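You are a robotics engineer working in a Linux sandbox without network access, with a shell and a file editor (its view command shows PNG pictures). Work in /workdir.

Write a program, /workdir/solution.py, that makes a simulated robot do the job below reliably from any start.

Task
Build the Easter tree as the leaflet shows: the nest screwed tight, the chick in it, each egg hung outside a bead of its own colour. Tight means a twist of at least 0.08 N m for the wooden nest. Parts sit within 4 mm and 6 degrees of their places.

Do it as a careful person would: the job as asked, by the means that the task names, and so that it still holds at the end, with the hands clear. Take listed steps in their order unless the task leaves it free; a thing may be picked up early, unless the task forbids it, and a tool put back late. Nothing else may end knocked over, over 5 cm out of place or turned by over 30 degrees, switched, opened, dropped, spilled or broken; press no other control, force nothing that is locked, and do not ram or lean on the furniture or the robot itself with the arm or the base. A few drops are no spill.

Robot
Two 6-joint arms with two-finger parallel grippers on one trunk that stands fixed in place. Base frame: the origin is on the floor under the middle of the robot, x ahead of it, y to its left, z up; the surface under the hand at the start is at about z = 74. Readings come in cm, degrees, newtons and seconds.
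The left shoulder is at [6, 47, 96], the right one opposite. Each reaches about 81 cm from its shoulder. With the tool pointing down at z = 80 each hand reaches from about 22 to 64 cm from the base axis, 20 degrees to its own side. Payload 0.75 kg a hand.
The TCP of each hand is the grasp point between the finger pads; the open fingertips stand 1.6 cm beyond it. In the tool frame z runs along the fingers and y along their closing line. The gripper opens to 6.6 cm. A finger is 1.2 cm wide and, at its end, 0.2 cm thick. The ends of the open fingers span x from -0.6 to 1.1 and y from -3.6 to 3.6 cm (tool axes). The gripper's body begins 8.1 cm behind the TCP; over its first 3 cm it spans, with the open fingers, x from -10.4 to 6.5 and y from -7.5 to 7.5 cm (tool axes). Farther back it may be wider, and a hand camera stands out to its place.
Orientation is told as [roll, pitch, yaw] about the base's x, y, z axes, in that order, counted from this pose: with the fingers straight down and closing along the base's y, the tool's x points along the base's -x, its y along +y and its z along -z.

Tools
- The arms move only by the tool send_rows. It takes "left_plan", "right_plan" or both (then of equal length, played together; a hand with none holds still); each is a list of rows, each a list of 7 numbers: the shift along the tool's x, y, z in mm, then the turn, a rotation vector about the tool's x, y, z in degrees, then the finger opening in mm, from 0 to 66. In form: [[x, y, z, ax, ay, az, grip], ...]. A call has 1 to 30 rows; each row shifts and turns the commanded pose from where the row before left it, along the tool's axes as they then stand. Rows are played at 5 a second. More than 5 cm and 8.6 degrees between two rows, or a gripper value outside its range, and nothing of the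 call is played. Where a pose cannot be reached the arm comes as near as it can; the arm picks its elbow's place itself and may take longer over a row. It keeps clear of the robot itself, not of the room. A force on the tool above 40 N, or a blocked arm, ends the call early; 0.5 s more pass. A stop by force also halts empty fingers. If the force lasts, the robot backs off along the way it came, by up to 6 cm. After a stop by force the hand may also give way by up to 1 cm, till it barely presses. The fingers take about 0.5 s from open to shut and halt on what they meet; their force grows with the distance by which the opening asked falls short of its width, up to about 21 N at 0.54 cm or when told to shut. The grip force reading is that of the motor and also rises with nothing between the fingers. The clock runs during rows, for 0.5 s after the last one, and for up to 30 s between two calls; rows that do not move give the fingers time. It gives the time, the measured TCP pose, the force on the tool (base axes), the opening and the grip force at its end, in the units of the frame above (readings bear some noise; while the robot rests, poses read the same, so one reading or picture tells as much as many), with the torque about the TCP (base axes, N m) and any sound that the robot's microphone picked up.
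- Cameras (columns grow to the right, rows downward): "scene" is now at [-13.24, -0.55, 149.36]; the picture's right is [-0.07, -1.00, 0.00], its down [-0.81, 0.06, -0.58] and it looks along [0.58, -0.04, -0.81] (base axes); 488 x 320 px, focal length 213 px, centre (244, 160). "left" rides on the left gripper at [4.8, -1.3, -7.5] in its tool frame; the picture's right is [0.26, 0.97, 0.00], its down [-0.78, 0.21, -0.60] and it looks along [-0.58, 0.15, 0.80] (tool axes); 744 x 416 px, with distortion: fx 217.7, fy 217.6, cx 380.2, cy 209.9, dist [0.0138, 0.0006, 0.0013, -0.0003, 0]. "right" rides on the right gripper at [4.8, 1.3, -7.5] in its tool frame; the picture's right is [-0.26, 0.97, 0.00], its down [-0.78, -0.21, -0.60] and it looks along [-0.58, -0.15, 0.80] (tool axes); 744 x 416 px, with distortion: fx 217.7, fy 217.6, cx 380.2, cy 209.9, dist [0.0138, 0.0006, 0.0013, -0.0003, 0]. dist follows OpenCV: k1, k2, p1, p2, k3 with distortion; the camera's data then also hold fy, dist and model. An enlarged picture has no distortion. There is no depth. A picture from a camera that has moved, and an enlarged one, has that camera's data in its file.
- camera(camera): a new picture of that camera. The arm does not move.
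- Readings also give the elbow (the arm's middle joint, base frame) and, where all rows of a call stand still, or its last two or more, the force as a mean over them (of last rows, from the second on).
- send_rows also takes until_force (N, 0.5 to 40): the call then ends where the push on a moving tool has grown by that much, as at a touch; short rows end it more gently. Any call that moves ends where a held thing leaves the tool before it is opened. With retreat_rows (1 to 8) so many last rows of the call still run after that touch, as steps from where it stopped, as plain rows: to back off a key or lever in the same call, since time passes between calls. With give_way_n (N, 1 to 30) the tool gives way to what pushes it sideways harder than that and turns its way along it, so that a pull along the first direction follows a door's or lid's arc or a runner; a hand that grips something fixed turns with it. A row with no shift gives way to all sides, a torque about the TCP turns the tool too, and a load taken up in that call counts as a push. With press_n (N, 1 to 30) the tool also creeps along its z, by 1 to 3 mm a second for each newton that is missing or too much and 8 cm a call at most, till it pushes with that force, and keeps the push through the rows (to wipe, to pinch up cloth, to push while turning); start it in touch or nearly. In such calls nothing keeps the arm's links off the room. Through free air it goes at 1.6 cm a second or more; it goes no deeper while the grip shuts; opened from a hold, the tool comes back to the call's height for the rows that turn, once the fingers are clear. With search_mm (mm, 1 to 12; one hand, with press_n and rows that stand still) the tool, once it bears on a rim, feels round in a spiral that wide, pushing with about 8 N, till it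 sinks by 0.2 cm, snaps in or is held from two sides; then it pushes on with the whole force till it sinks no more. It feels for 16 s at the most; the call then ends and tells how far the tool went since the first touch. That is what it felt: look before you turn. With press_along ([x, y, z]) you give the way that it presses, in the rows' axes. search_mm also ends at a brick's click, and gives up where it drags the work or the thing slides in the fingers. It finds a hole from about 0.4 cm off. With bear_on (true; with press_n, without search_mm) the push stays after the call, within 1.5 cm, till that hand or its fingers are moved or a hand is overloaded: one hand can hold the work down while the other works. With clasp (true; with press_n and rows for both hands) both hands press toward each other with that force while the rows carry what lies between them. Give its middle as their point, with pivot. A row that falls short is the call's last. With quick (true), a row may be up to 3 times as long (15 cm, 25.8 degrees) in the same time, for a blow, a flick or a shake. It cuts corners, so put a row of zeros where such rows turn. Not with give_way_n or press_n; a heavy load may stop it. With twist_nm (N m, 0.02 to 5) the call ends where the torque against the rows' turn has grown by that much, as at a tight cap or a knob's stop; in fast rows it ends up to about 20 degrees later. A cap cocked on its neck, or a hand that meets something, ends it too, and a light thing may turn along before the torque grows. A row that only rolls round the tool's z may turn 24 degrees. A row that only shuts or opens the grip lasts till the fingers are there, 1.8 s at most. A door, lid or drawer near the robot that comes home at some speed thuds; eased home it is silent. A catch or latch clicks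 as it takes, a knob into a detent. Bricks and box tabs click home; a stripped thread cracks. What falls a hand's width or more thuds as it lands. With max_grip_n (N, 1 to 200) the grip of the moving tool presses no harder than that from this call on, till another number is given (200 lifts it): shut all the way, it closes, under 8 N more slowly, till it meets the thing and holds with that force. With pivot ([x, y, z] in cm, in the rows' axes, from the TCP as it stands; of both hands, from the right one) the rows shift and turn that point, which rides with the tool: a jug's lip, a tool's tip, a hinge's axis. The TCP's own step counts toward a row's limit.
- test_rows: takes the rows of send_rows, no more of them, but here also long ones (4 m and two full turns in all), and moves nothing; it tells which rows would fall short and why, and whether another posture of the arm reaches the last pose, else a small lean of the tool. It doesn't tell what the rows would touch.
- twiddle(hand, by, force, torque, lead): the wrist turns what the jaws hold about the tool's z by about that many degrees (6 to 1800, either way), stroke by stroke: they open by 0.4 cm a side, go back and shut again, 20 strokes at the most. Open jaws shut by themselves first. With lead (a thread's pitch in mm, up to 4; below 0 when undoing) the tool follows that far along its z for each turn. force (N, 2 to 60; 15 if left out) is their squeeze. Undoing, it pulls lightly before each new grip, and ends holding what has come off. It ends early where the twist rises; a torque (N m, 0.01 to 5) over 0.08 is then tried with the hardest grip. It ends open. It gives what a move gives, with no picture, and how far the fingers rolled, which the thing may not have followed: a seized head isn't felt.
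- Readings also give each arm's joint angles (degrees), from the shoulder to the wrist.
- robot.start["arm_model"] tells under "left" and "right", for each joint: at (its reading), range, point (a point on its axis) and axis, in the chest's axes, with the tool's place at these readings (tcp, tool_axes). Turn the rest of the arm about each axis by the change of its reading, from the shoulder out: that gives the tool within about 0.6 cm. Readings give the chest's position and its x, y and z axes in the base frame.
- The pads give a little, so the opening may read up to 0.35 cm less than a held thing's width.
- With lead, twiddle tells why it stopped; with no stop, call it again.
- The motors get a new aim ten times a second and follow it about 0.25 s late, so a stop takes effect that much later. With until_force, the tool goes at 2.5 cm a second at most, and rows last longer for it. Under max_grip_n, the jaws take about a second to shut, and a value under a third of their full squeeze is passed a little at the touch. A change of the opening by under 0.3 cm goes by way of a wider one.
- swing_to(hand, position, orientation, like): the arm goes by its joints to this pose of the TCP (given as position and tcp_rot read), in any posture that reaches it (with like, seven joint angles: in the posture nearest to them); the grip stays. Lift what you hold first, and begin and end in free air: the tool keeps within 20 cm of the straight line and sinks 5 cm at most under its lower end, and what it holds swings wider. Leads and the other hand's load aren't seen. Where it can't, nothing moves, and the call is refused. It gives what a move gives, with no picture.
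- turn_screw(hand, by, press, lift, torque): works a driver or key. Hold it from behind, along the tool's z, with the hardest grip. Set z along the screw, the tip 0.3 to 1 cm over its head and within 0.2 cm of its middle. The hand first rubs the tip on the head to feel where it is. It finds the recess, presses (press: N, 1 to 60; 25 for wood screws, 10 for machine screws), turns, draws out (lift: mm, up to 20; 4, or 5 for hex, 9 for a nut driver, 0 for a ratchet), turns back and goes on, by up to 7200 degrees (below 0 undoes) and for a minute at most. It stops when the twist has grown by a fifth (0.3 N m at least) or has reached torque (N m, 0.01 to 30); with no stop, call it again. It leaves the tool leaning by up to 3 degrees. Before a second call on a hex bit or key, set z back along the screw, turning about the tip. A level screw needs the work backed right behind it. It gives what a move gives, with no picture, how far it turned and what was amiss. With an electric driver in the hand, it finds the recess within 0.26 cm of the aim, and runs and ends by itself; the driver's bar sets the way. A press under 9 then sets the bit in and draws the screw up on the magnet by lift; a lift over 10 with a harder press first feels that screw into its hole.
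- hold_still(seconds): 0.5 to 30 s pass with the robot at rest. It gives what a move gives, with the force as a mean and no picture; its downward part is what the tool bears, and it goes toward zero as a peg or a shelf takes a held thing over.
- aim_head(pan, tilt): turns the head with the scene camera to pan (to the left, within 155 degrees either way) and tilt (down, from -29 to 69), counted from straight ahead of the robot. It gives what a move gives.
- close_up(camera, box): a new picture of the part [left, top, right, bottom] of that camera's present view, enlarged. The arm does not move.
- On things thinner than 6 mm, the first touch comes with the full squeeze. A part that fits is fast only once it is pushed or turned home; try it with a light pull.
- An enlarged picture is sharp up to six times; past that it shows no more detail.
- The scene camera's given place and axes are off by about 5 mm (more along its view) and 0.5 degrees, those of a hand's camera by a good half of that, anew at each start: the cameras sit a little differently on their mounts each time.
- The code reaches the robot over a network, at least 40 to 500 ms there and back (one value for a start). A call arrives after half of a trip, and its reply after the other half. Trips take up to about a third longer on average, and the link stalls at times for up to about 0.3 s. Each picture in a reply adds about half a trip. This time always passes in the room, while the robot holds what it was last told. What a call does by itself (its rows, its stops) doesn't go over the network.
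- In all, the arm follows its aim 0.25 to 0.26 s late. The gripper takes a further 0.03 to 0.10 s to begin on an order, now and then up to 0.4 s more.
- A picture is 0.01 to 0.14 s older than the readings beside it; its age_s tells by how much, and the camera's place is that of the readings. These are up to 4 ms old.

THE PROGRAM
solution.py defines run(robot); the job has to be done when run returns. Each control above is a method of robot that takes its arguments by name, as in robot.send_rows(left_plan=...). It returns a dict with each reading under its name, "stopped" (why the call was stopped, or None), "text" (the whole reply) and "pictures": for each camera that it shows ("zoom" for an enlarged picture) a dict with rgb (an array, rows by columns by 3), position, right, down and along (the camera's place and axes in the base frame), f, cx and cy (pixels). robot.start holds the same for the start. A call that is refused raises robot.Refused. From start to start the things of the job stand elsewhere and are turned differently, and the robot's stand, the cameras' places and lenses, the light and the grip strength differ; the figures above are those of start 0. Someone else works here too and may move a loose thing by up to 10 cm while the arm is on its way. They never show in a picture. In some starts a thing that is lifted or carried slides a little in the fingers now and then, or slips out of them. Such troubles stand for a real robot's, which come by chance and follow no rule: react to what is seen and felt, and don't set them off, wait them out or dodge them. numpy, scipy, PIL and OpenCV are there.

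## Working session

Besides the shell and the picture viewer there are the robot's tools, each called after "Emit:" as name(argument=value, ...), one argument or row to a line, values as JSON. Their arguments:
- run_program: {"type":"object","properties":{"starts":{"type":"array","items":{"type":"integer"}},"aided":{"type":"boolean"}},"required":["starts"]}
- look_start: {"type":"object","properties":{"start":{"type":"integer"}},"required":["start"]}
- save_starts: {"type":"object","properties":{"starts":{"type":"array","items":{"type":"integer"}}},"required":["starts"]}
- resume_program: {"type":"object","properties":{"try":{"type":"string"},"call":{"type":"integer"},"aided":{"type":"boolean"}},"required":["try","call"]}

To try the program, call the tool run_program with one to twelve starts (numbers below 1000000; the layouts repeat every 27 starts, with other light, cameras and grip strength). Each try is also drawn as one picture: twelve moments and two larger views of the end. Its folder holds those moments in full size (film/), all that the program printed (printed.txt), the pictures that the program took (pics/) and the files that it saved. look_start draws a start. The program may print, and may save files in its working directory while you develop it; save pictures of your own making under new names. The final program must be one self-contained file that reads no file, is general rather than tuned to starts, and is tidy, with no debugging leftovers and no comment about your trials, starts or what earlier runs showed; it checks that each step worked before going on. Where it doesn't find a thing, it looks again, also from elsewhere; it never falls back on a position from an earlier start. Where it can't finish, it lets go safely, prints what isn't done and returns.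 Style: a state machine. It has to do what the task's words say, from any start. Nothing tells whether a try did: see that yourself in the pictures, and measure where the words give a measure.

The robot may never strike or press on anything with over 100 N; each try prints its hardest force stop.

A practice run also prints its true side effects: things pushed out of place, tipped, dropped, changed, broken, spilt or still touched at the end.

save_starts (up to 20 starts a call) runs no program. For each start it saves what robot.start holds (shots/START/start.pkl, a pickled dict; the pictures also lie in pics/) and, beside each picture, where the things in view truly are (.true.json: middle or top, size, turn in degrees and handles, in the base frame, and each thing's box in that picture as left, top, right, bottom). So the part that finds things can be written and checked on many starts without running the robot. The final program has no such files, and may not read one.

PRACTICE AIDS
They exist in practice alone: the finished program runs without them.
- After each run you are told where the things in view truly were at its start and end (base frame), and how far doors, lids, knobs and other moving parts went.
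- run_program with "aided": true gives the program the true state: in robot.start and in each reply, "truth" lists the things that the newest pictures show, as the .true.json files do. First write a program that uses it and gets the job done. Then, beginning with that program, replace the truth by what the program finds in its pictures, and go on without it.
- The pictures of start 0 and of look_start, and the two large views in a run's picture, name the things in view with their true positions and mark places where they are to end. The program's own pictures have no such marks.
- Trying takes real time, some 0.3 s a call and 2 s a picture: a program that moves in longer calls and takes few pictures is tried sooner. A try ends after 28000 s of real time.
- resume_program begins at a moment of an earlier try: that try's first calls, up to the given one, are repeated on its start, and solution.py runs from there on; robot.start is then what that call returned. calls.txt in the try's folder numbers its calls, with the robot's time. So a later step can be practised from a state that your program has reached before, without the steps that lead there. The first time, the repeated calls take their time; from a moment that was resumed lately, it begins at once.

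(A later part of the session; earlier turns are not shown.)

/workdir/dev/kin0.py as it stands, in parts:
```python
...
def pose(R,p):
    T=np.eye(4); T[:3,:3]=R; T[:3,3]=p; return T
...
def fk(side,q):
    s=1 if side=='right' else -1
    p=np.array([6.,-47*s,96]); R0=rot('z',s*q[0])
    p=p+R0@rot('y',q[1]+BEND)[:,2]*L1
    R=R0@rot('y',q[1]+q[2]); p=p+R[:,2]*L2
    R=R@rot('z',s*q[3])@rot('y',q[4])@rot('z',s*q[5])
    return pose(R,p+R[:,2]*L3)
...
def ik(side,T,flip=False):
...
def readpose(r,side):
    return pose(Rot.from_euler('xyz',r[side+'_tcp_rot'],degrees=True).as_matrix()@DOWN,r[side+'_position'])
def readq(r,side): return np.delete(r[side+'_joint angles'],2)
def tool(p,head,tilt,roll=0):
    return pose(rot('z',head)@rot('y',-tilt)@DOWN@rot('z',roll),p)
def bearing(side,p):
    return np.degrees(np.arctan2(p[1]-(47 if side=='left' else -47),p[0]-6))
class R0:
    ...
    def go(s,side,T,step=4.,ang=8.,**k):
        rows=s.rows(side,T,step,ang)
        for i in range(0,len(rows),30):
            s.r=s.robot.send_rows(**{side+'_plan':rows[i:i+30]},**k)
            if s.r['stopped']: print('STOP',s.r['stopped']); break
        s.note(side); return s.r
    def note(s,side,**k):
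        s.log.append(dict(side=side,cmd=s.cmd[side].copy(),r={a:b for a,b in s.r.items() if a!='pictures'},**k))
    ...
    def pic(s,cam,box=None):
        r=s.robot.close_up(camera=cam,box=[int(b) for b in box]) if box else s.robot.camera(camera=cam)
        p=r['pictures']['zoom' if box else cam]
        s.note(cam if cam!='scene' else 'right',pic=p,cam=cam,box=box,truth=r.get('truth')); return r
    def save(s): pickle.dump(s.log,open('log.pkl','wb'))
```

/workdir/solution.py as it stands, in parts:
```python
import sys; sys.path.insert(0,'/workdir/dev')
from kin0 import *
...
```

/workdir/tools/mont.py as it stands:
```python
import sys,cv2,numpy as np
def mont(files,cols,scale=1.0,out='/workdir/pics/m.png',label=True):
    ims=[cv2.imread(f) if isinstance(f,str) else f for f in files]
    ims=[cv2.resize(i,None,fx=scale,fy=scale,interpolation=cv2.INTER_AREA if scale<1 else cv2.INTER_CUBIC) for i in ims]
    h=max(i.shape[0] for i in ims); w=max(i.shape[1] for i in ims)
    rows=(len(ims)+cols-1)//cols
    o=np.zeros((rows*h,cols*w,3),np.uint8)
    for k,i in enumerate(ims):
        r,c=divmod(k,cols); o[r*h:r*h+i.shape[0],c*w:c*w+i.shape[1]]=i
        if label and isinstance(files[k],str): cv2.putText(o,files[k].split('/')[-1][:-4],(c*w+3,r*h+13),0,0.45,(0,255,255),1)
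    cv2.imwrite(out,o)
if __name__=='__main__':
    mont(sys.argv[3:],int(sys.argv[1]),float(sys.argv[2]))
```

View /workdir/pics/m2.png

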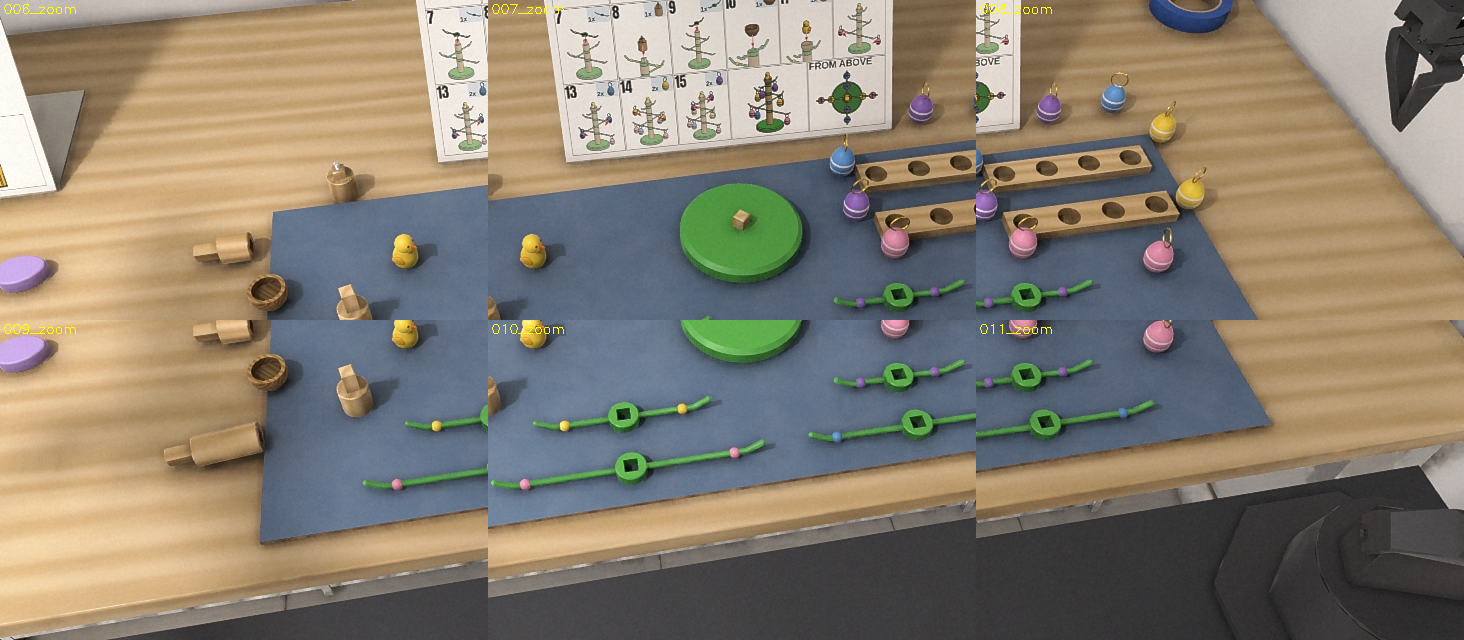

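View /workdir/pics/m.png

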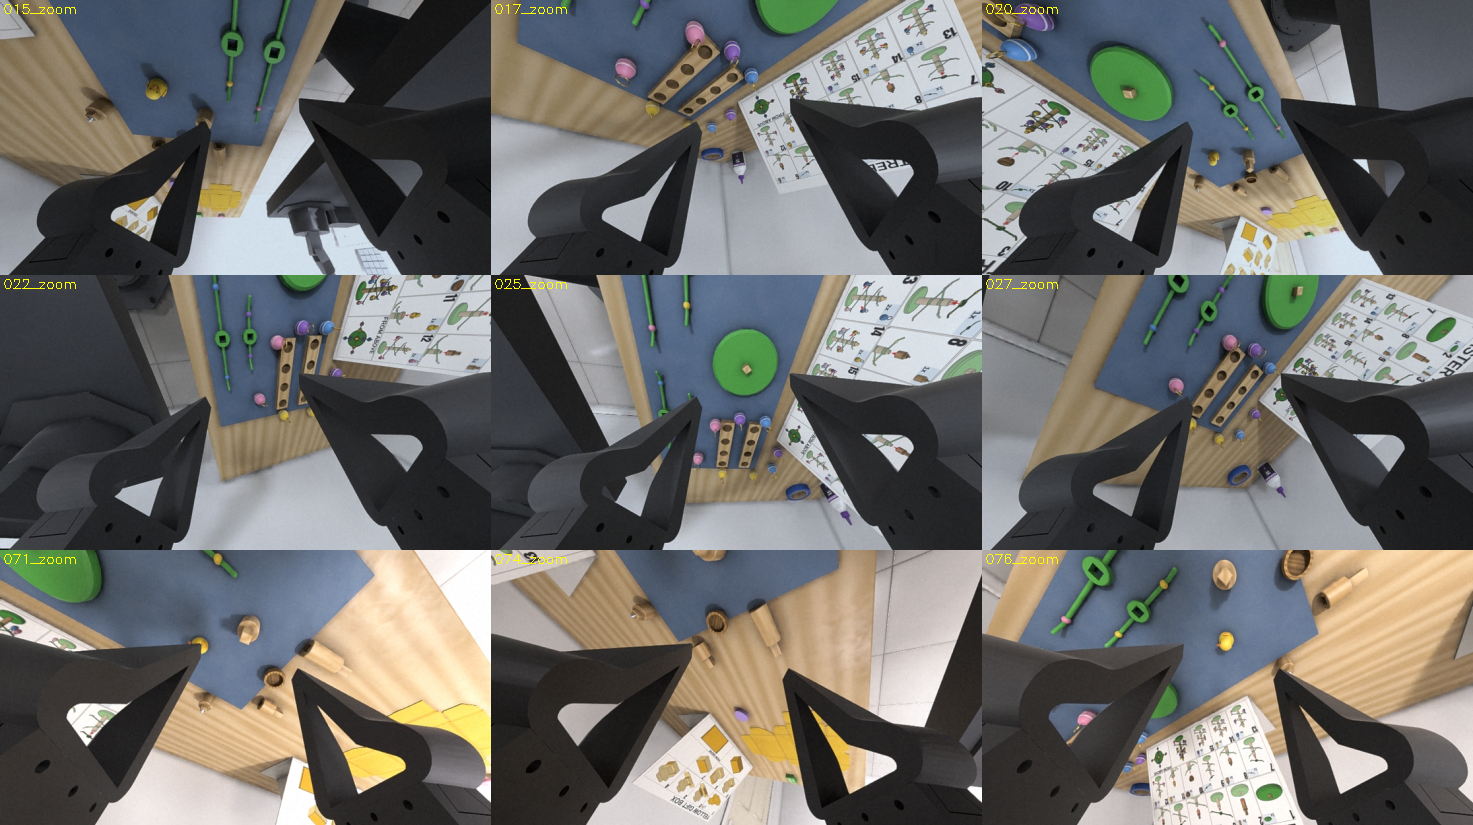

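```bash
cd /workdir; mkdir -p src; cat > src/00_head.py <<'EOF'
"""Builds the Easter tree of the leaflet. Lengths are in cm, angles in degrees."""
import itertools

import cv2
import numpy as np
from scipy.optimize import least_squares
from scipy.spatial import cKDTree
from scipy.spatial.transform import Rotation

# ---------------------------------------------------------------- geometry

UP = np.array([0.0, 0.0, 1.0])


def unit(v):
    v = np.asarray(v, float)
    return v / np.maximum(np.linalg.norm(v, axis=-1, keepdims=True), 1e-12)


def norm(v):
    return np.linalg.norm(v, axis=-1)


def wrap(angle, period=360.0):
    return (angle + period / 2) % period - period / 2


def heading(v):
    return np.degrees(np.arctan2(v[1], v[0]))


def level(angle):
    """Horizontal unit vector(s) of a heading."""
    a = np.radians(angle)
    return np.stack([np.cos(a), np.sin(a), 0 * a], -1)


def shift(x, y, z):
    T = np.eye(4)
    T[:3, 3] = x, y, z
    return T


def turn(x, y, z):
    """Pose of a rotation vector."""
    T = np.eye(4)
    T[:3, :3] = cv2.Rodrigues(np.radians([float(x), float(y), float(z)]))[0]
    return T


def motion(x):
    """Pose of three shifts and a rotation vector."""
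    T = turn(*x[3:6])
    T[:3, 3] = x[:3]
    return T


def inv(T):
    out = np.eye(4)
    out[:3, :3] = T[:3, :3].T
    out[:3, 3] = -out[:3, :3] @ T[:3, 3]
    return out


def apply(T, points):
    return np.asarray(points, float) @ T[:3, :3].T + T[:3, 3]


def rotvec(T):
    return Rotation.from_matrix(T[:3, :3]).as_rotvec(degrees=True)


def nudged(T, x):
    """T shifted along and turned about the outer axes, round its own origin."""
    out = turn(*x[3:6]) @ T
    out[:3, 3] = T[:3, 3] + x[:3]
    return out


def offset(A, B):
    """The nudge that takes pose A to pose B."""
    return np.r_[B[:3, 3] - A[:3, 3], rotvec(B[:3, :3] @ A[:3, :3].T)]


def raised(T, height):
    return shift(0, 0, height) @ T


def angle_between(a, b):
    return np.degrees(np.arccos(np.clip(np.sum(unit(a) * unit(b), -1), -1, 1)))


def tilt_of(T):
    return angle_between(T[:3, 2], UP)


def frame(origin, z, y):
    """Pose with the given z axis, and its y axis as near to y as can be."""
    T = shift(*origin)
    T[:3, 2] = unit(z)
    T[:3, 0] = unit(np.cross(y, z))
    T[:3, 1] = np.cross(T[:3, 2], T[:3, 0])
    return T


def spaced(a, b, step):
    """Points at the middles of equal pieces of the line from a to b."""
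    a, b = np.asarray(a, float), np.asarray(b, float)
    n = max(1, int(round(norm(b - a) / step)))
    return a + np.outer((np.arange(n) + 0.5) / n, b - a)


EOF
cat > src/10_shapes.py <<'EOF'
# ---------------------------------------------------------------- shapes
# A solid gives its signed distance, its sharp edges and the outline of its round
# sides from an eye. Edges are rows of a point and a tangent.

NO_EDGES = np.zeros((0, 6))


def line_edge(a, b, step):
    points = spaced(a, b, step)
    return np.c_[points, np.tile(unit(np.subtract(b, a)), (len(points), 1))]


def circle_edge(radius, z, step):
    angles = np.linspace(0, 360, max(8, int(2 * np.pi * radius / step)), endpoint=False)
    return np.c_[radius * level(angles) + z * UP, level(angles + 90)]


class Box:
    def __init__(self, low, high):
        self.low, self.high = np.array(low, float), np.array(high, float)

    def distance(self, p):
        d = np.maximum(self.low - p, p - self.high)
        return norm(np.maximum(d, 0)) + np.minimum(d.max(-1), 0)

    def creases(self, step):
        corners = list(itertools.product(*zip(self.low, self.high)))
        return np.vstack([line_edge(a, b, step) for a, b in itertools.combinations(corners, 2)
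                          if np.count_nonzero(np.subtract(a, b)) == 1])

    def outline(self, eye, step):
        return NO_EDGES


def square(width, bottom, top):
    return Box((-width / 2, -width / 2, bottom), (width / 2, width / 2, top))


class Lathe:
    """Turned about an upright axis; the profile is (radius, z) from the bottom up."""

    def __init__(self, profile, rims=(0, -1), at=(0, 0)):
        self.profile, self.rims, self.at = np.array(profile, float), rims, np.array([*at, 0.0])

    def distance(self, p):
        radii, heights = self.profile.T
        side = norm(p[..., :2] - self.at[:2]) - np.interp(p[..., 2], heights, radii)
        end = np.maximum(heights[0] - p[..., 2], p[..., 2] - heights[-1])
        return np.where((side > 0) & (end > 0), np.hypot(side, end), np.maximum(side, end))

    def creases(self, step):
        rims = [circle_edge(*self.profile[i], step) for i in self.rims]
        return np.vstack([NO_EDGES] + rims) + np.r_[self.at, 0, 0, 0]

    def outline(self, eye, step):
        eye = eye - self.at
        edges = [NO_EDGES]
        for (r0, z0), (r1, z1) in zip(self.profile, self.profile[1:]):
            cosine = (r0 + (r1 - r0) / (z1 - z0) * (eye[2] - z0)) / max(norm(eye[:2]), 1e-6)
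            if abs(cosine) < 1:
                spread = np.degrees(np.arccos(cosine))
                for way in level(heading(eye) + np.array([-spread, spread])):
                    edges.append(line_edge(r0 * way + z0 * UP, r1 * way + z1 * UP, step))
        return np.vstack(edges) + np.r_[self.at, 0, 0, 0]


def cylinder(radius, bottom, top, **options):
    return Lathe([(radius, bottom), (radius, top)], **options)


class Ball:
    """An ellipsoid; with a taper it narrows toward the top like an egg."""

    def __init__(self, centre, radii, taper=0.0):
        self.centre, self.radii, self.taper = np.array(centre, float), np.ones(3) * radii, taper

    def distance(self, p):
        q = (p - self.centre) / self.radii
        q[..., :2] /= 1 - self.taper * np.clip(q[..., 2:], -1, 1)
        return (norm(q) - 1) * self.radii.min()

    def creases(self, step):
        return NO_EDGES

    def outline(self, eye, step):
        e = (eye - self.centre) / self.radii
        d = max(norm(e), 1.01)
        n = max(8, int(2 * np.pi * self.radii.mean() / step))
        circle = np.sqrt(1 - d ** -2) * level(np.arange(n) * 360 / n) + UP / d
        q = apply(frame((0, 0, 0), e, (0.3, 0.9, 0.01)), circle)
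        q[:, :2] *= 1 - self.taper * q[:, 2:]
        points = q * self.radii + self.centre
        return np.c_[points, unit(np.roll(points, 1, 0) - np.roll(points, -1, 0))]


class Rod:
    def __init__(self, a, b, radius):
        self.a, self.b, self.radius = np.array(a, float), np.array(b, float), radius

    def distance(self, p):
        way = self.b - self.a
        share = np.clip((p - self.a) @ way / (way @ way), 0, 1)
        return norm(p - self.a - share[..., None] * way) - self.radius

    def creases(self, step):
        return NO_EDGES

    def spine(self, step):
        return line_edge(self.a, self.b, step)

    def outline(self, eye, step):
        spine = self.spine(step)
        side = self.radius * unit(np.cross(spine[:, 3:], spine[:, :3] - eye))
        side = np.c_[side, 0 * side]
        return np.vstack([spine + side, spine - side])


class Hoop(Rod):
    """A wire ring in the y-z plane."""

    def __init__(self, height, span, radius):
        super().__init__(height * UP, height * UP, radius)
        self.span = span

    def distance(self, p):
        q = p - self.a
        return np.hypot(norm(q[..., 1:]) - self.span, q[..., 0]) - self.radius

    def spine(self, step):
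        return circle_edge(self.span, 0, step)[:, [2, 0, 1, 5, 3, 4]] + np.r_[self.a, 0, 0, 0]


class Shape:
    """Solids joined, less some hollows."""

    SIGHT = np.array([0.12, 0.25, 0.45, 0.7, 1.0, 1.4, 1.9, 2.6, 3.4, 4.4, 5.6, 7.0])

    def __init__(self, solids, hollows=(), step=0.25):
        self.solids, self.hollows, self.step = solids, hollows, step
        creases = np.vstack([s.creases(step) for s in (*solids, *hollows)])
        self.creases = creases[np.abs(self.distance(creases[:, :3])) < 0.03]

    def distance(self, p):
        d = np.min([s.distance(p) for s in self.solids], 0)
        for hollow in self.hollows:
            d = np.maximum(d, -hollow.distance(p))
        return d

    def edges(self, eye):
        """The edges that show from the eye."""
        edges = np.vstack([self.creases] + [s.outline(eye, self.step) for s in self.solids])
        points = edges[:, None, :3]
        sight = points + self.SIGHT[:, None] * unit(eye - points)
        return edges[self.distance(sight).min(1) > -0.015]


EOF
cat > src/20_vision.py <<'EOF'
# ---------------------------------------------------------------- pictures and edge fitting


class View:
    """A pinhole picture, the pose of its camera and the pixels that are not to be used."""

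    def __init__(self, picture):
        self.rgb = np.asarray(picture["rgb"])
        self.f = picture["f"]
        self.centre = np.array([picture["cx"], picture["cy"]]) - 0.5
        self.size = np.array(self.rgb.shape[1::-1])
        self.pose = frame(picture["position"], picture["along"], picture["down"])
        self.hidden = np.zeros(self.rgb.shape[:2], bool)
        self.smooth = cv2.GaussianBlur(self.rgb.astype(np.float32), (0, 0), 0.8)
        self.tone = np.log(self.smooth + 40)

    def pixels(self, points):
        """Pixels of points that are given in the camera's frame."""
        return self.f * points[..., :2] / np.maximum(points[..., 2:], 1e-3) + self.centre

    def project(self, points):
        return self.pixels(apply(inv(self.pose), points))

    def rays(self, pixels):
        flat = (np.asarray(pixels, float) - self.centre) / self.f
        return unit(flat @ self.pose[:3, :2].T + self.pose[:3, 2])

    def on_plane(self, pixels, z):
        rays = self.rays(pixels)
        return self.pose[:3, 3] + rays * (z - self.pose[2, 3]) / rays[..., 2:]

    def lookup(self, image, pixels):
        at = np.clip(np.round(pixels), 0, self.size - 1).astype(int)
        return image[at[..., 1], at[..., 0]]

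    def shows(self, pixels, border=3):
        inside = np.all((pixels >= border) & (pixels < self.size - 1 - border), -1)
        return inside & ~self.lookup(self.hidden, pixels)

    def trace(self, shape, T):
        """Points, pixels and picture normals of the edges of a shape at T in the camera's frame."""
        edges = shape.edges(inv(T)[:3, 3])
        pixels = self.pixels(apply(T, edges[:, :3]))
        along = unit(self.pixels(apply(T, edges[:, :3] + 0.01 * edges[:, 3:])) - pixels)
        keep = self.shows(pixels)
        return edges[keep, :3], pixels[keep], along[keep] @ [[0, 1], [-1, 0]]

    def find_edges(self, pixels, normals, reach):
        """For each pixel: how far along its normal the likeliest edge lies, and how clear it is."""
        steps = np.arange(-np.ceil(reach) - 2, np.ceil(reach) + 3)
        line = pixels[:, None] + steps[:, None] * normals[:, None]
        aside = 1.3 * (normals @ [[0, 1], [-1, 0]])[:, None]
        left, middle, right = (cv2.remap(self.tone, (line + k * aside).astype(np.float32), None,
                                         cv2.INTER_LINEAR, borderMode=cv2.BORDER_REPLICATE)
                               for k in (-1, 0, 1))
        mean = (left + middle + right) / 3
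        across = norm(mean[:, 2:] - mean[:, :-2]) / 2
        along = norm(right - left)[:, 2:-2] / 2.6
        before, peak, after = across[:, :-2], across[:, 1:-1], across[:, 2:]
        clear = peak ** 2 / (peak ** 2 + 0.035 ** 2)
        clear *= (peak >= before) & (peak > after) & (along < 0.5 * peak + 0.005)
        merit = clear * peak ** 0.25 * np.exp(-1.2 * (steps[2:-2] / reach) ** 2)
        best = np.arange(len(pixels)), merit.argmax(1)
        bend = np.minimum(before[best] - 2 * peak[best] + after[best], -1e-6)
        fine = np.clip((before[best] - after[best]) / (2 * bend), -0.5, 0.5)
        return steps[2:-2][best[1]] + fine, clear[best]


class Fit:
    """Finds the numbers x that lay shapes onto the edges in pictures.

    scene(x) lists (view, shape, pose of the shape in the camera's frame); spread is how far
    each number is expected to lie from zero; reaches are the search widths in pixels.
    """

    NOISE = 2.5

    def __init__(self, scene, spread, reaches=(10, 6, 4, 2.5, 2), start=None):
        spread = np.asarray(spread, float)
        prior = np.diag(spread ** -2)
        self.x = np.zeros(len(spread)) if start is None else np.array(start, float)
        self.doubt, self.support, self.shares, self.count = spread, 0.0, [], 0
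        self.information = 0 * prior
        for reach in reaches:
            matches = [self._match(*item, reach) for item in scene(self.x)]
            clear = np.concatenate([m[3] for m in matches])
            self.shares = [0.0] * len(matches)
            if len(clear) < 6:
                self.support = 0.0
                return

            def misses(x):
                return np.concatenate([np.sum((view.pixels(apply(T, points)) - found) * normals, 1)
                                       for (view, _, T), (points, found, normals, _)
                                       in zip(scene(x), matches)])

            miss = misses(self.x)
            slopes = np.stack([(misses(self.x + 1e-3 * e) - miss) / 1e-3
                               for e in np.eye(len(spread))], 1)
            step = np.zeros(len(spread))
            for scale in (0.7, 0.5, 0.35, 0.35):
                weight = clear / (1 + ((miss + slopes @ step) / (scale * reach + 0.4)) ** 2) ** 2
                weighted = slopes.T * weight / max(self.NOISE, reach) ** 2
                self.information = weighted @ slopes
                step = -np.linalg.solve(self.information + prior, weighted @ miss + prior @ self.x)
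            self.x = self.x + step
            hits = clear * np.exp(-0.5 * ((miss + slopes @ step) / 1.2) ** 2)
            ends = np.cumsum([len(m[3]) for m in matches])
            self.shares = [part.sum() / max(len(part), 10) for part in np.split(hits, ends[:-1])]
            self.support, self.count = hits.mean(), len(hits)
        self.doubt = np.sqrt(np.diag(np.linalg.inv(self.information + prior)))

    @staticmethod
    def _match(view, shape, T, reach):
        points, pixels, normals = view.trace(shape, T)
        if not len(points):
            return points, pixels, normals, np.zeros(0)
        away, clear = view.find_edges(pixels, normals, reach)
        return points, pixels + away[:, None] * normals, normals, clear


EOF
cat > dev/lib.py <<'EOF'
# exec all src parts in one namespace + dev helpers
import glob as _g, pickle, sys, time, json, os
for _f in sorted(_g.glob('/workdir/src/*.py')):
    exec(compile(open(_f).read(),_f,'exec'))
np.set_printoptions(precision=2,suppress=True,linewidth=170)
sys.path.insert(0,'/workdir/tools')
from mont import mont
def draw(view,items,scale=1,crop=None,col=(0,0,255)):
    im=cv2.resize(view.rgb[:,:,::-1].copy(),None,fx=scale,fy=scale,interpolation=cv2.INTER_CUBIC)
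    allp=[]
    for sh,T in items:
        p,px,n=view.trace(sh,inv(view.pose)@T); allp.append(px)
        for u in px: cv2.circle(im,tuple(np.round(((u+.5)*scale-.5)*16).astype(int)),10,col,-1,cv2.LINE_AA,4)
    if crop:
        px=np.vstack(allp); c=((px.min(0)+px.max(0))/2*scale) if len(px) else view.size/2*scale
        im=cv2.getRectSubPix(im,(crop,crop),(int(c[0])+.5,int(c[1])+.5))
    return im
EOF
cat > /tmp/a.py <<'EOF'
import sys; sys.path.insert(0,'/workdir/dev')
from lib import *
L=pickle.load(open('runs/006_start14/log.pkl','rb'))
V=[View(e['pic']) for e in L if e.get('cam')=='scene']
MAT=Shape([Box((-16.5,-39,-.001),(16.5,39,0))],step=1)
Tm=shift(45.5,-17,74.6)
for vs,re in (([V[0]],(8,4,2)),(V[1:],(8,4,2,2))):
    F=Fit(lambda x:[(v,MAT,inv(v.pose@motion(x))@Tm) for v in vs],[1,1,1,1,1,1],re)
    print(F.x,F.doubt,F.support)
    for v in V: v.pose=v.pose@motion(F.x)
def rect(z,x0,x1,y0,y1,s):
    xs=np.arange(x1,x0,-1/s); ys=np.arange(y1,y0,-1/s)
    P=np.stack(np.meshgrid(xs,ys,indexing='ij')+(np.full((len(xs),len(ys)),z),),-1)+[45.5,-17,0]
    o=np.zeros((len(xs),len(ys),3),np.uint8)
    for v in V:
        px=v.project(P); m=v.shows(px)
        o[m]=cv2.remap(v.rgb,px.astype(np.float32),None,cv2.INTER_CUBIC)[m]
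    o=o[:,:,::-1].copy()
    for x in range(x0,x1,2): cv2.putText(o,str(x),(0,int((x1-x)*s)+4),0,.4,(0,0,255)); o[min(int((x1-x)*s),len(xs)-1),::6]=(0,0,255)
    for y in range(y0,y1,2): cv2.putText(o,str(y),(int((y1-y)*s)-8,10),0,.4,(0,0,255)); o[::6,min(int((y1-y)*s),len(ys)-1)]=(0,0,255)
    return o
cv2.imwrite('pics/m.png',rect(75.9,-2,26,-40,20,24))
# commanded vs measured
for e in L:
    if 'pic' in e: continue
    s=e['side']; M=shift(*e['r'][s+'_position']); M[:3,:3]=Rotation.from_euler('xyz',e['r'][s+'_tcp_rot'],degrees=True).as_matrix()@np.diag([-1,1,-1])
    if s=='right' : print(e.get('swing',''),offset(e['cmd'],M),e['r'][s+'_contact_force'])
EOF
python3 /tmp/a.py
```

```text
[-0.01 -0.96  0.09 -0.06  0.09  0.16] [0.76 0.58 0.28 0.34 0.39 0.17] 0.8584689715348853
[-0.14  0.38 -0.01  0.15  0.09 -0.03] [0.32 0.17 0.08 0.1  0.17 0.04] 0.8861248109423356
 [ 0.   0.   0.  -0.8  0.4  0.3] [-1.4, -0.1, -1.4]
 [0.1  0.22 0.23 0.4  0.6  0.2 ] [-3.8, 0.4, -6.5]
True [-0.13 -0.04 -0.06  0.2   0.3   0.1 ] [-1.0, -0.3, 2.8]
 [-0.26 -0.3  -0.99 -1.02  0.53 -0.3 ] [-7.8, -10.4, -2.8]
 [-0.33  0.05 -1.71 -1.17  1.91  0.59] [1.0, 1.3, -4.9]
 [-0.12 -0.38 -0.65 -1.06  0.35 -0.12] [-5.4, -8.3, -1.8]
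 [ 0.04  0.16 -0.35 -0.44  0.39  0.34] [5.0, 2.5, 1.9]
 [-0.17 -0.31 -0.8  -0.72  0.67 -0.07] [-9.3, -8.3, -3.6]
 [ 0.11  0.03 -0.53 -0.17  0.76  0.02] [8.0, 1.2, 0.7]
 [-0.19 -0.45 -0.65 -0.53  0.54  0.17] [-1.8, -5.2, -3.3]
 [-0.26 -0.16 -0.77 -0.22  0.7  -0.24] [-6.5, -2.3, -4.2]
 [-0.2  -0.3  -0.73 -0.79  0.37 -0.12] [-4.9, -7.9, -4.2]
 [ 0.12 -0.19 -0.22 -0.35  0.38  0.16] [5.7, -1.1, 2.5]
 [-0.08  0.07 -0.27  0.3   1.02  0.07] [4.9, -0.3, 4.0]
 [-0.15 -0.29 -0.73 -0.53  0.54 -0.03] [-4.4, -6.0, -4.1]
 [ -4.11   2.81  -0.37   8.32   1.32 -41.77] [8.4, 8.4, 2.2]
 [ -2.56 -18.07  -1.59 -65.24  10.66 139.42] [7.8, 9.3, 1.7]
 [   4.21   35.32   -1.47   56.59  -22.86 -162.5 ] [-8.1, -10.3, -2.8]
 [  14.42   24.33    2.18   54.96  -24.02 -162.68] [16.8, 15.0, 4.1]
 [ 29.18   1.68   5.52 -54.82 -27.08  83.2 ] [-4.1, -2.5, -0.2]
 [ 10.74   4.37  -1.58 -55.67  -4.64  92.05] [-4.2, -3.7, 0.8]
 [   8.08   21.88    7.32   32.95  -26.61 -103.27] [-0.9, -1.5, 2.4]
 [ 14.98  27.05   5.39 -80.19   9.68 147.09] [-1.8, -1.9, 1.0]
 [  8.15 -31.04   3.73 -76.2    6.2  141.67] [8.1, 5.2, 2.9]
 [ 33.4   13.71  16.51 -79.38  16.99 159.33] [-10.6, -7.9, -5.4]
 [ 32.42  34.15   5.09 -60.97  16.   160.77] [1.5, 1.4, 2.1]
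```

View /workdir/pics/m.png

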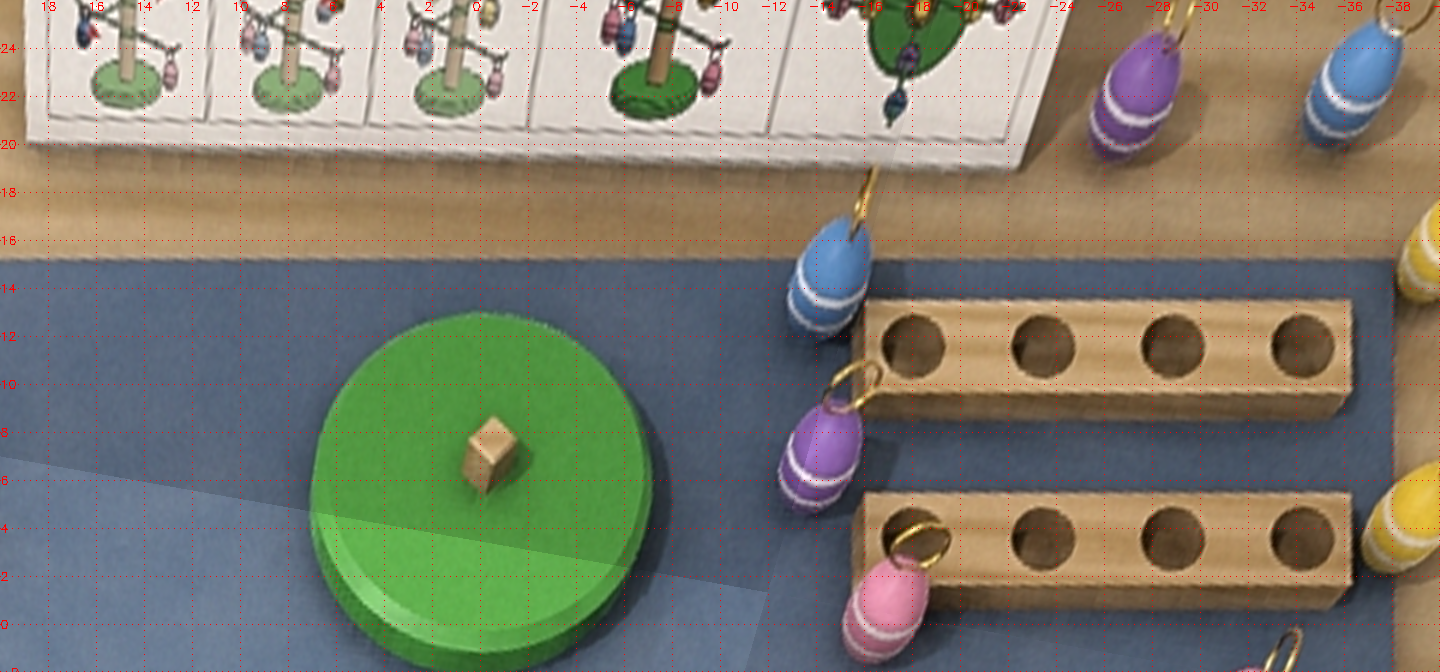

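```bash
cd /workdir; cat > /tmp/a.py <<'EOF'
import sys; sys.path.insert(0,'/workdir/dev')
from lib import *
import kin0
BOARD=Shape([Box((-16.5,-39,-.001),(16.5,39,0))]+[Box((x-1.9,-36.2,0),(x+1.9,-16,1.3)) for x in (3.5,11.5)]+[Lathe([(7,0),(7,1.4),(6.6,1.8)],rims=(0,2),at=(5.5,0))],
  [cylinder(1.3,0,1.3,rims=(1,),at=(x,-18-5.4*k)) for x in (3.5,11.5) for k in range(4)],step=.6)
out={}
for run,c in (('006_start14',(45.5,-17)),('006_start6',(50.5,-17))):
  L=pickle.load(open(f'runs/{run}/log.pkl','rb'))
  Tm=shift(*c,74.6); ims=[]
  for side in ('right','left'):
    E=[e for e in L if e.get('cam')==side]
    med=np.percentile(np.stack([e['pic']['rgb'].max(2) for e in E]),60,axis=0)
    mask=cv2.dilate(cv2.morphologyEx((med<85).astype(np.uint8),cv2.MORPH_OPEN,np.ones((3,3))),np.ones((9,9)))>0
    print(run,side); D=[]
    for e in E:
        v=View(e['pic']); v.hidden=mask
        q=kin0.readq(e['r'],side); M=kin0.readpose(e['r'],side); C=inv(M)@v.pose
        best=None
        for st in [np.zeros(6)]+[np.r_[0,0,0,np.random.randn(3)*2.5] for _ in range(4)]:
            F=Fit(lambda x:[(v,BOARD,inv(nudged(M,x)@C)@Tm)],[1,1,1,4,4,4],(20,14,10,6,4,2.5,2),start=st)
            if best is None or F.support>best.support: best=F
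        F=best
        if F.support>.4 and F.doubt[:3].max()<.3 and F.count>150:
            T=nudged(M,F.x); qq=kin0.ik(side,T,q[4]<0)
            print(np.round(q),F.x,None if qq is None else qq-q,round(F.support,2)); D.append((q,M,T))
            v.pose=T@C; ims.append(draw(v,[(BOARD,Tm)]))
    out[run,side]=D
pickle.dump(out,open('/tmp/cal.pkl','wb'))
mont(ims[:4],2)
EOF
time python3 /tmp/a.py
```

```text
006_start14 right
[ 52.  34.  65.   9.  74. -64.] [ 0.3  -0.37  0.41  0.59  0.05  0.66] [-0.68 -0.59  0.25  0.57  0.14 -1.48] 0.9
[ 40.   5. 101. -29.  62.  76.] [-0.56 -0.29  0.06  0.33  0.52  1.05] [-0.17 -1.37  1.49  0.82 -0.58 -1.29] 0.86
[ 55.  18.  85.  -1.  73. -12.] [-0.12 -0.5   0.19  0.59 -0.1   0.74] [-0.34 -1.39  1.64  0.34 -0.87 -1.09] 0.7
[ 37. -27. 122. -10.  68. 117.] [-0.45 -0.   -0.06  0.43 -0.05  0.95] [ 0.27 -1.02  0.82  0.37 -0.25 -0.58] 0.82
[ 41.  34.  52.  -2.  89. 108.] [-0.24  0.2   0.38  0.49  0.25  0.96] [ 0.15 -0.23 -0.43  0.48  0.46 -0.81] 0.84
[  4. -19. 122.  17.  59.  32.] [-0.69 -0.07 -0.13  0.08 -0.95  0.48] [-0.21 -1.82  1.89  0.45 -0.83 -1.05] 0.84
[ 65. -14. 123. -24.  59. 130.] [-0.35 -0.28 -0.07  0.28  0.47  0.83] [-0.08 -1.04  0.99  0.76 -0.45 -1.03] 0.77
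[ 22. -14. 110.   0.  64.  44.] [-0.61 -0.28 -0.03  0.34 -0.47  0.81] [-0.39 -1.62  1.64  0.55 -0.68 -1.2 ] 0.83
[58. 13. 80.  4. 81. 24.] [-0.21 -0.57  0.17  0.7   0.03  0.84] [-0.4  -1.56  1.94  0.54 -0.91 -1.25] 0.83
[-11. -37. 130.  32.  72. -72.] [-0.09 -0.49 -0.23  0.07 -0.88  0.39] [-2.18 -0.34  0.85  1.13  0.26 -2.99] 0.83
[-10. -38. 136.  23.  57. -85.] [-0.21 -0.41 -0.14 -0.16 -0.86  0.35] [-1.89 -0.73  0.85  1.31 -0.02 -2.87] 0.83
[ 50.   3.  90.   5.  84. -52.] [-0.24 -0.04 -0.17  0.62 -0.68  0.82] [ 0.22 -0.92  1.43 -0.05 -1.48 -0.61] 0.8
[  44.   13.   85.  -21.   83. -175.] [-0.02  0.2   0.1   0.34  0.52  1.09] None 0.88
[  44.   13.   85.  -22.   83. -175.] [-0.02  0.19  0.1   0.31  0.54  1.07] None 0.89
[  52.   49.   20.  -25.  100. -149.] [ 0.4   0.27  0.42 -0.07  0.48  1.19] None 0.84
[  43.   43.   39.  -26.   83. -125.] [0.36 0.07 0.45 0.03 0.47 1.08] [-0.37  1.34 -3.53  0.88  1.63 -2.34] 0.86
[  41.   53.   15.  -27.   98. -146.] [ 0.31  0.25  0.4  -0.16  0.33  1.27] None 0.85
[  44.   54.   14.  -27.   97. -143.] [ 0.32  0.18  0.43 -0.11  0.37  1.25] None 0.85
[  43.   54.   12.  -27.   97. -141.] [ 0.33  0.14  0.42 -0.14  0.37  1.23] None 0.84
[  43.   54.   12.  -27.   96. -142.] [ 0.32  0.14  0.42 -0.14  0.34  1.22] None 0.84
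[  28.   -5.  103.  -38.   63. -175.] [-0.04  0.07 -0.02  0.19  0.46  1.03] None 0.84
006_start14 left
[44. 24. 83.  0. 66. 65.] [ 0.04  0.34  0.02  1.55 -0.5  -1.3 ] [ 0.27  0.13 -0.22 -1.4   0.83 -0.64] 0.75
[45. 33. 63. -0. 84. 75.] [ 0.15  0.29  0.1   1.64 -0.24 -1.06] [ 0.22  0.53 -1.21 -1.42  1.66 -0.68] 0.8
[48. 31. 56. -8. 65. -9.] [-0.06  0.42 -0.    1.61 -0.82 -0.74] [ 0.16 -0.43  0.64 -1.28  0.26 -0.79] 0.83
[ 28.   5. 100.  18.  50.   9.] [ 0.16  0.32 -0.78  1.13 -0.68 -1.69] [-0.38  0.51  0.67 -0.07 -0.7  -2.5 ] 0.72
[ 67.  23.  65.  -1.  86. -74.] [-0.06  0.57 -0.26  1.02 -1.04 -1.05] [ 0.29 -0.88  1.8  -1.17 -0.41 -0.73] 0.78
[ 59.   8. 105.  -5.  58.  92.] [ 0.03  0.73 -0.71  1.33 -1.69 -1.63] [ 0.41 -0.33  2.09 -2.46 -1.44  0.04] 0.73
[ 67.  18.  89.  -1.  55. -78.] [-0.    0.64 -0.31  0.98 -1.02 -1.49] [ 0.1  -0.67  1.5  -1.   -0.39 -1.04] 0.75
[  54.    6.   89.  -20.   80. -102.] [-0.15  0.15  0.02  1.51 -0.72 -0.74] [ 0.75 -0.03  0.32 -1.39  0.55 -0.07] 0.77
006_start6 right
[ 40.   6. 101. -29.  62.  76.] [ 0.13 -0.74 -0.31  1.73  0.16 -1.7 ] [-1.44 -0.63  1.19  1.08 -1.44  0.7 ] 0.77
[ 55.  18.  85.  -1.  73. -12.] [ 0.35 -0.05 -0.46  0.62  0.69 -2.13] [-0.83  0.42  0.15  0.95 -0.69  1.12] 0.66
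[ 41.  34.  51.  -3.  90. 108.] [-0.1  -0.14 -0.33  0.89  0.3  -1.92] [-0.3  -0.77  1.87  0.72 -1.39  1.79] 0.76
[  4. -19. 122.  16.  59.  32.] [-0.12 -0.45 -0.86  1.9  -0.72 -1.98] [-1.8  -0.65  2.7   2.45 -2.74 -1.2 ] 0.79
[ 65. -14. 124. -25.  59. 130.] [ 0.34 -0.88 -0.33  1.44  1.18 -1.99] [-2.32 -1.12  1.36  1.73 -1.25 -0.34] 0.73
[ 22. -14. 110.   0.  65.  44.] [-0.05 -0.57 -0.58  1.77 -0.11 -1.8 ] [-1.62 -0.91  2.13  1.61 -1.98  0.03] 0.72
[58. 13. 80.  4. 81. 24.] [ 0.42 -0.13 -0.44  0.55  0.98 -2.03] [-0.95  0.17  0.58  0.96 -0.86  0.97] 0.81
[-11. -37. 130.  32.  72. -72.] [ 0.65 -0.14 -1.04  2.26 -0.52 -1.5 ] [-1.83  1.06  2.13  3.15 -2.52 -2.31] 0.75
[-10. -38. 136.  24.  57. -86.] [ 0.68 -0.06 -0.96  2.48 -0.67 -1.54] [-1.67  1.41  1.73  3.96 -2.78 -2.4 ] 0.72
[ 50.   3.  90.   4.  84. -52.] [-0.13  0.6  -0.84  0.49  0.12 -1.9 ] [ 0.53  0.56  0.98  0.32 -1.98  2.31] 0.75
[  44.   13.   85.  -21.   83. -175.] [-0.38 -0.12 -0.7   0.79 -0.1  -1.64] [ 0.02 -0.53  1.9   0.49 -1.31  2.19] 0.84
[  44.   13.   85.  -22.   83. -175.] [-0.38 -0.16 -0.69  0.74 -0.13 -1.66] [ 0.01 -0.55  1.86  0.34 -1.22  2.3 ] 0.85
[  52.   51.   17.  -25.  101. -149.] [ 0.1   0.11 -0.59  0.84  0.15 -1.21] [-0.19 -0.31  1.55  0.56 -1.01  1.93] 0.8
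[  43.   43.   39.  -26.   83. -125.] [ 0.25  0.14 -0.5   1.16  0.33 -1.52] [-0.32  1.23 -1.61  0.82  0.43  1.31] 0.8
[  41.   53.   13.  -27.  100. -148.] [ 0.17  0.13 -0.53  1.04 -0.02 -1.18] [-0.11 -0.19  1.29  0.6  -1.04  1.95] 0.81
[  45.   54.   12.  -27.   96. -143.] [ 0.18  0.12 -0.53  1.15  0.08 -1.18] [-0.16 -0.56  2.14  0.63 -1.39  2.21] 0.81
[  45.   55.   12.  -27.   95. -140.] [ 0.23  0.13 -0.51  1.16  0.13 -1.21] None 0.81
[  45.   55.   12.  -27.   95. -140.] [ 0.21  0.13 -0.51  1.18  0.13 -1.23] None 0.81
[  27.   -8.  109.  -41.   58. -175.] [-0.39 -0.39 -0.82  2.   -0.84 -1.36] [-0.61 -1.    2.54 -0.02 -2.06  2.92] 0.8
[  37.   44.   18.  -34.   88. -141.] [ 0.39  0.38 -0.37  1.33 -0.12 -0.86] None 0.78
006_start6 left
[44. 24. 83.  0. 66. 64.] [ 0.07  0.27  0.66 -0.34  2.38  0.24] [-1.05  0.36 -2.06  2.08  3.21 -1.28] 0.74
[45. 33. 64. -0. 84. 75.] [-0.07  0.31  0.58 -0.4   2.25 -0.27] [-0.93  0.35 -1.78  1.87  2.78 -1.32] 0.82
[ 67.  23.  65.  -1.  86. -74.] [-0.12  1.43  0.17 -0.24  2.62 -0.73] [-1.66 -2.42  3.34  2.68 -0.08 -2.31] 0.72
[ 59.   8. 105.  -5.  58.  91.] [ 0.11  0.89 -0.28  0.16  1.46  0.33] [-1.43 -0.48  1.08  1.5   0.14 -1.58] 0.74
[ 67.  19.  89.  -1.  55. -78.] [-0.53  1.1  -1.69 -0.35 -0.22 -0.06] [ 0.13 -1.29  5.44 -0.12 -4.59  0.16] 0.52
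[  54.    6.   89.  -20.   80. -102.] [-1.17  0.26 -0.42  0.72  1.54  0.98] [ 0.85 -0.51  1.19  0.77  1.3   1.47] 0.55
real	0m40.551s
user	0m40.521s
sys	0m0.151s
```

```bash
cd /workdir; cat > /tmp/b.py <<'EOF'
import sys; sys.path.insert(0,'/workdir/dev')
from lib import *
import kin0
out=pickle.load(open('/tmp/cal.pkl','rb'))
def grav(side,q):
    def U(q):
        T=kin0.fk(side,q); w=T[:3,3]-20*T[:3,2]
        ez=30.585*np.cos(np.radians(q[1]+11.2))
        return 0.9*(w[2]+8*T[2,2])+0.8*((ez+96+w[2])/2)+0.8*ez*.7
    return np.array([(U(q+e*.01)-U(q))/np.radians(.01) for e in np.eye(6)])*-0.098
for k,D in out.items():
    side=k[1]
    if k==('006_start6','left'): continue
    for name,sig in dict(joints=[.001]*6+[2]*6+[.3]*6+[.001]*6,base=[.5]*3+[.3]*3+[2]*6+[.3]*6+[.001]*6,flex=[.5]*3+[.3]*3+[2]*6+[.3]*6+[.5]*6,flexonly=[.001]*6+[2]*6+[.3]*6+[.5]*6,all=[.5]*3+[1]*3+[2]*6+[.5]*3+[2]*3+[.5]*6).items():
        sig=np.array(sig)
        def res(x):
            r=[]
            for q,M,T in D:
                P=nudged(shift(6,47*(1 if side=='left' else -1),96),x[:6])@shift(-6,-47*(1 if side=='left' else -1),-96)@kin0.fk(side,q+x[6:12]+x[18:24]*grav(side,q))@inv(kin0.fk(side,q))@M@motion(x[12:18])
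                r.append(offset(P,T))
            return np.array(r)
        s=least_squares(lambda x:np.r_[(res(x)/[.05,.05,.05,.1,.1,.1]).ravel(),x/sig],np.zeros(24))
        print(k,name,res(s.x).std(0))
        if name in('all','flexonly'): print(s.x.reshape(4,6))
EOF
time python3 /tmp/b.py
```

```text
('006_start14', 'right') joints [0.11 0.12 0.09 0.12 0.2  0.06]
('006_start14', 'right') base [0.1  0.11 0.09 0.12 0.21 0.06]
('006_start14', 'right') flex [0.1  0.11 0.09 0.08 0.19 0.06]
('006_start14', 'right') flexonly [0.11 0.12 0.09 0.11 0.19 0.06]
[[ 0.    0.    0.    0.    0.   -0.  ]
 [-0.28 -0.78  1.17  0.52 -0.7  -1.19]
 [ 0.29 -0.17 -0.13  0.02 -0.03 -0.02]
 [-0.    0.01 -0.06  0.12  0.29  0.  ]]
('006_start14', 'right') all [0.1  0.11 0.09 0.08 0.19 0.06]
[[ 0.04  0.01  0.27  0.2  -0.15 -0.04]
 [-0.15 -0.76  1.8   0.41 -0.89 -0.58]
 [ 0.27 -0.17  0.05  0.01 -0.04 -0.52]
 [-0.    0.02 -0.15  0.47  0.57  0.  ]]
('006_start14', 'left') joints [0.15 0.2  0.26 0.19 0.31 0.19]
('006_start14', 'left') base [0.15 0.1  0.19 0.18 0.31 0.12]
('006_start14', 'left') flex [0.14 0.1  0.19 0.2  0.32 0.11]
('006_start14', 'left') flexonly [0.14 0.18 0.21 0.26 0.37 0.19]
[[ 0.    0.   -0.   -0.   -0.   -0.  ]
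 [ 0.22  0.53  1.7  -1.44  0.1  -0.74]
 [-0.09 -0.04  0.02  0.08 -0.12  0.02]
 [-0.   -0.11 -0.24  0.12 -0.05  0.  ]]
('006_start14', 'left') all [0.14 0.09 0.18 0.21 0.32 0.12]
[[ 0.85  0.24 -1.45 -0.28 -0.67 -0.21]
 [ 0.84  0.02  0.23 -1.12  1.46  0.02]
 [-0.08  0.13 -0.62 -0.06 -0.18  0.11]
 [ 0.   -0.05 -0.01 -0.09 -0.55  0.  ]]
('006_start6', 'right') joints [0.14 0.19 0.24 0.38 0.37 0.14]
('006_start6', 'right') base [0.14 0.19 0.24 0.19 0.38 0.12]
('006_start6', 'right') flex [0.14 0.2  0.22 0.15 0.36 0.11]
('006_start6', 'right') flexonly [0.14 0.2  0.24 0.35 0.36 0.15]
[[ 0.   -0.   -0.    0.   -0.   -0.  ]
 [-0.4  -0.8  -0.22  0.87 -0.6   1.41]
 [-0.24 -0.36  0.58 -0.21 -0.12  0.05]
 [-0.    0.02  0.3  -0.32 -0.39  0.  ]]
('006_start6', 'right') all [0.14 0.2  0.22 0.14 0.36 0.11]
[[ 0.35  0.05 -0.59  0.54 -0.85 -0.07]
 [-0.28 -0.56  0.6   0.93 -0.21  0.5 ]
 [-0.23 -0.3   0.24 -0.18 -0.03  0.92]
 [-0.    0.05  0.11  0.14 -0.73  0.  ]]
real	0m31.284s
user	0m31.408s
sys	0m0.038s
```

```bash
cd /workdir; cat >> dev/kin0.py <<'EOF'
    def goj(s,side,T,**k):
        q0=ik(side,s.cmd[side]); q1=ik(side,T)
        n=int(max(1,np.ceil(np.abs(q1-q0).sum()/8),np.ceil(np.abs(q1-q0)[:3].sum()/3.5)))
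        rows=[]
        for i in range(1,n+1): rows+=s.rows(side,fk(side,q0+(q1-q0)*i/n),4.9,8.5)
        for i in range(0,len(rows),30):
            s.r=s.robot.send_rows(**{side+'_plan':rows[i:i+30]},**k)
            if s.r['stopped']: print('STOP',s.r['stopped']); break
        s.note(side); return s.r
EOF
cat > solution.py <<'EOF'
import sys; sys.path.insert(0,'/workdir/dev')
from kin0 import *
def run(robot):
    R=R0(robot); rng=np.random.default_rng(1)
    names=set()
    def tr(r):
        for t in r.get('truth',[]):
            if t['name'] not in names and not any(w in t['name'] for w in ('egg','branch','trunk')): names.add(t['name']); t.pop('box',0); print(t)
    R.note('left'); R.note('right')
    R.goj('left',tool([20,75,112],60,20)); R.goj('right',tool([35,-55,112],-10,30))
    robot.aim_head(pan=150,tilt=0); R.pic('scene')
    for side in ('left','right'):
        for g in (66,40,20,0):
            R.grip[side]=g; R.go(side,R.cmd[side]); tr(R.pic(side,[0,0,744,416])); R.pic(side,[260,120,500,255])
        R.grip[side]=66
    side='right'; n=0
    while n<16:
        p=[rng.uniform(25,48),rng.uniform(-45,0),rng.uniform(90,108)]
        T=tool(p,bearing(side,p)+rng.uniform(-50,50),rng.uniform(0,40),rng.uniform(-60,60))
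        q=ik(side,T)
        if q is None or q[4]<25 or q[2]<40: continue
        R.goj(side,T); n+=1
        R.goj(side,fk(side,q+rng.choice([-1.5,1.5],6)))
    # look at the parts
    for c,z in (((32.6,-13.4),80),((42.1,2.0),78),((46,-12),77),((34,-27),75.5),((39.1,-30),78),((33.1,-40.8),78)):
        for roll in (-70,0,70):
            T=tool([c[0],c[1],88.5],bearing(side,c),12,roll)
            T[:3,3]+=(np.array([*c,z])-(T@[-4.5,-1,7,1])[:3])*[1,1,0]
            if ik(side,T) is None: continue
            R.goj(side,T); R.pic(side,[0,0,744,416]); R.pic(side,[250,130,510,276])
    R.goj(side,tool([46,-12,90],45,0)); R.grip[side]=40
    R.go(side,tool([46,-12,79],45,0),step=1); R.pic(side,[0,0,744,416])
    R.grip[side]=0; r=R.go(side,R.cmd[side]); print(r['right_grip_width'],r['right_position'])
    for k in range(1,7):
        r=R.go(side,tool([46,-12,79],45+2*k,0)); print(r['right_tcp_rot'],r['right_torque'])
    for k in range(1,7):
        r=R.go(side,tool([46-k*.5,-12-k*.5,79],57,0)); print(r['right_position'],r['right_contact_force'])
        if r['stopped']: break
    R.pic(side,[0,0,744,416])
    robot.aim_head(pan=-10,tilt=52); R.pic('scene',[200,130,290,190])
    R.grip[side]=40; R.go(side,R.cmd[side]); R.go(side,tool([43,-15,90],57,0))
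    R.save()
EOF
```

```text
(no output)
```

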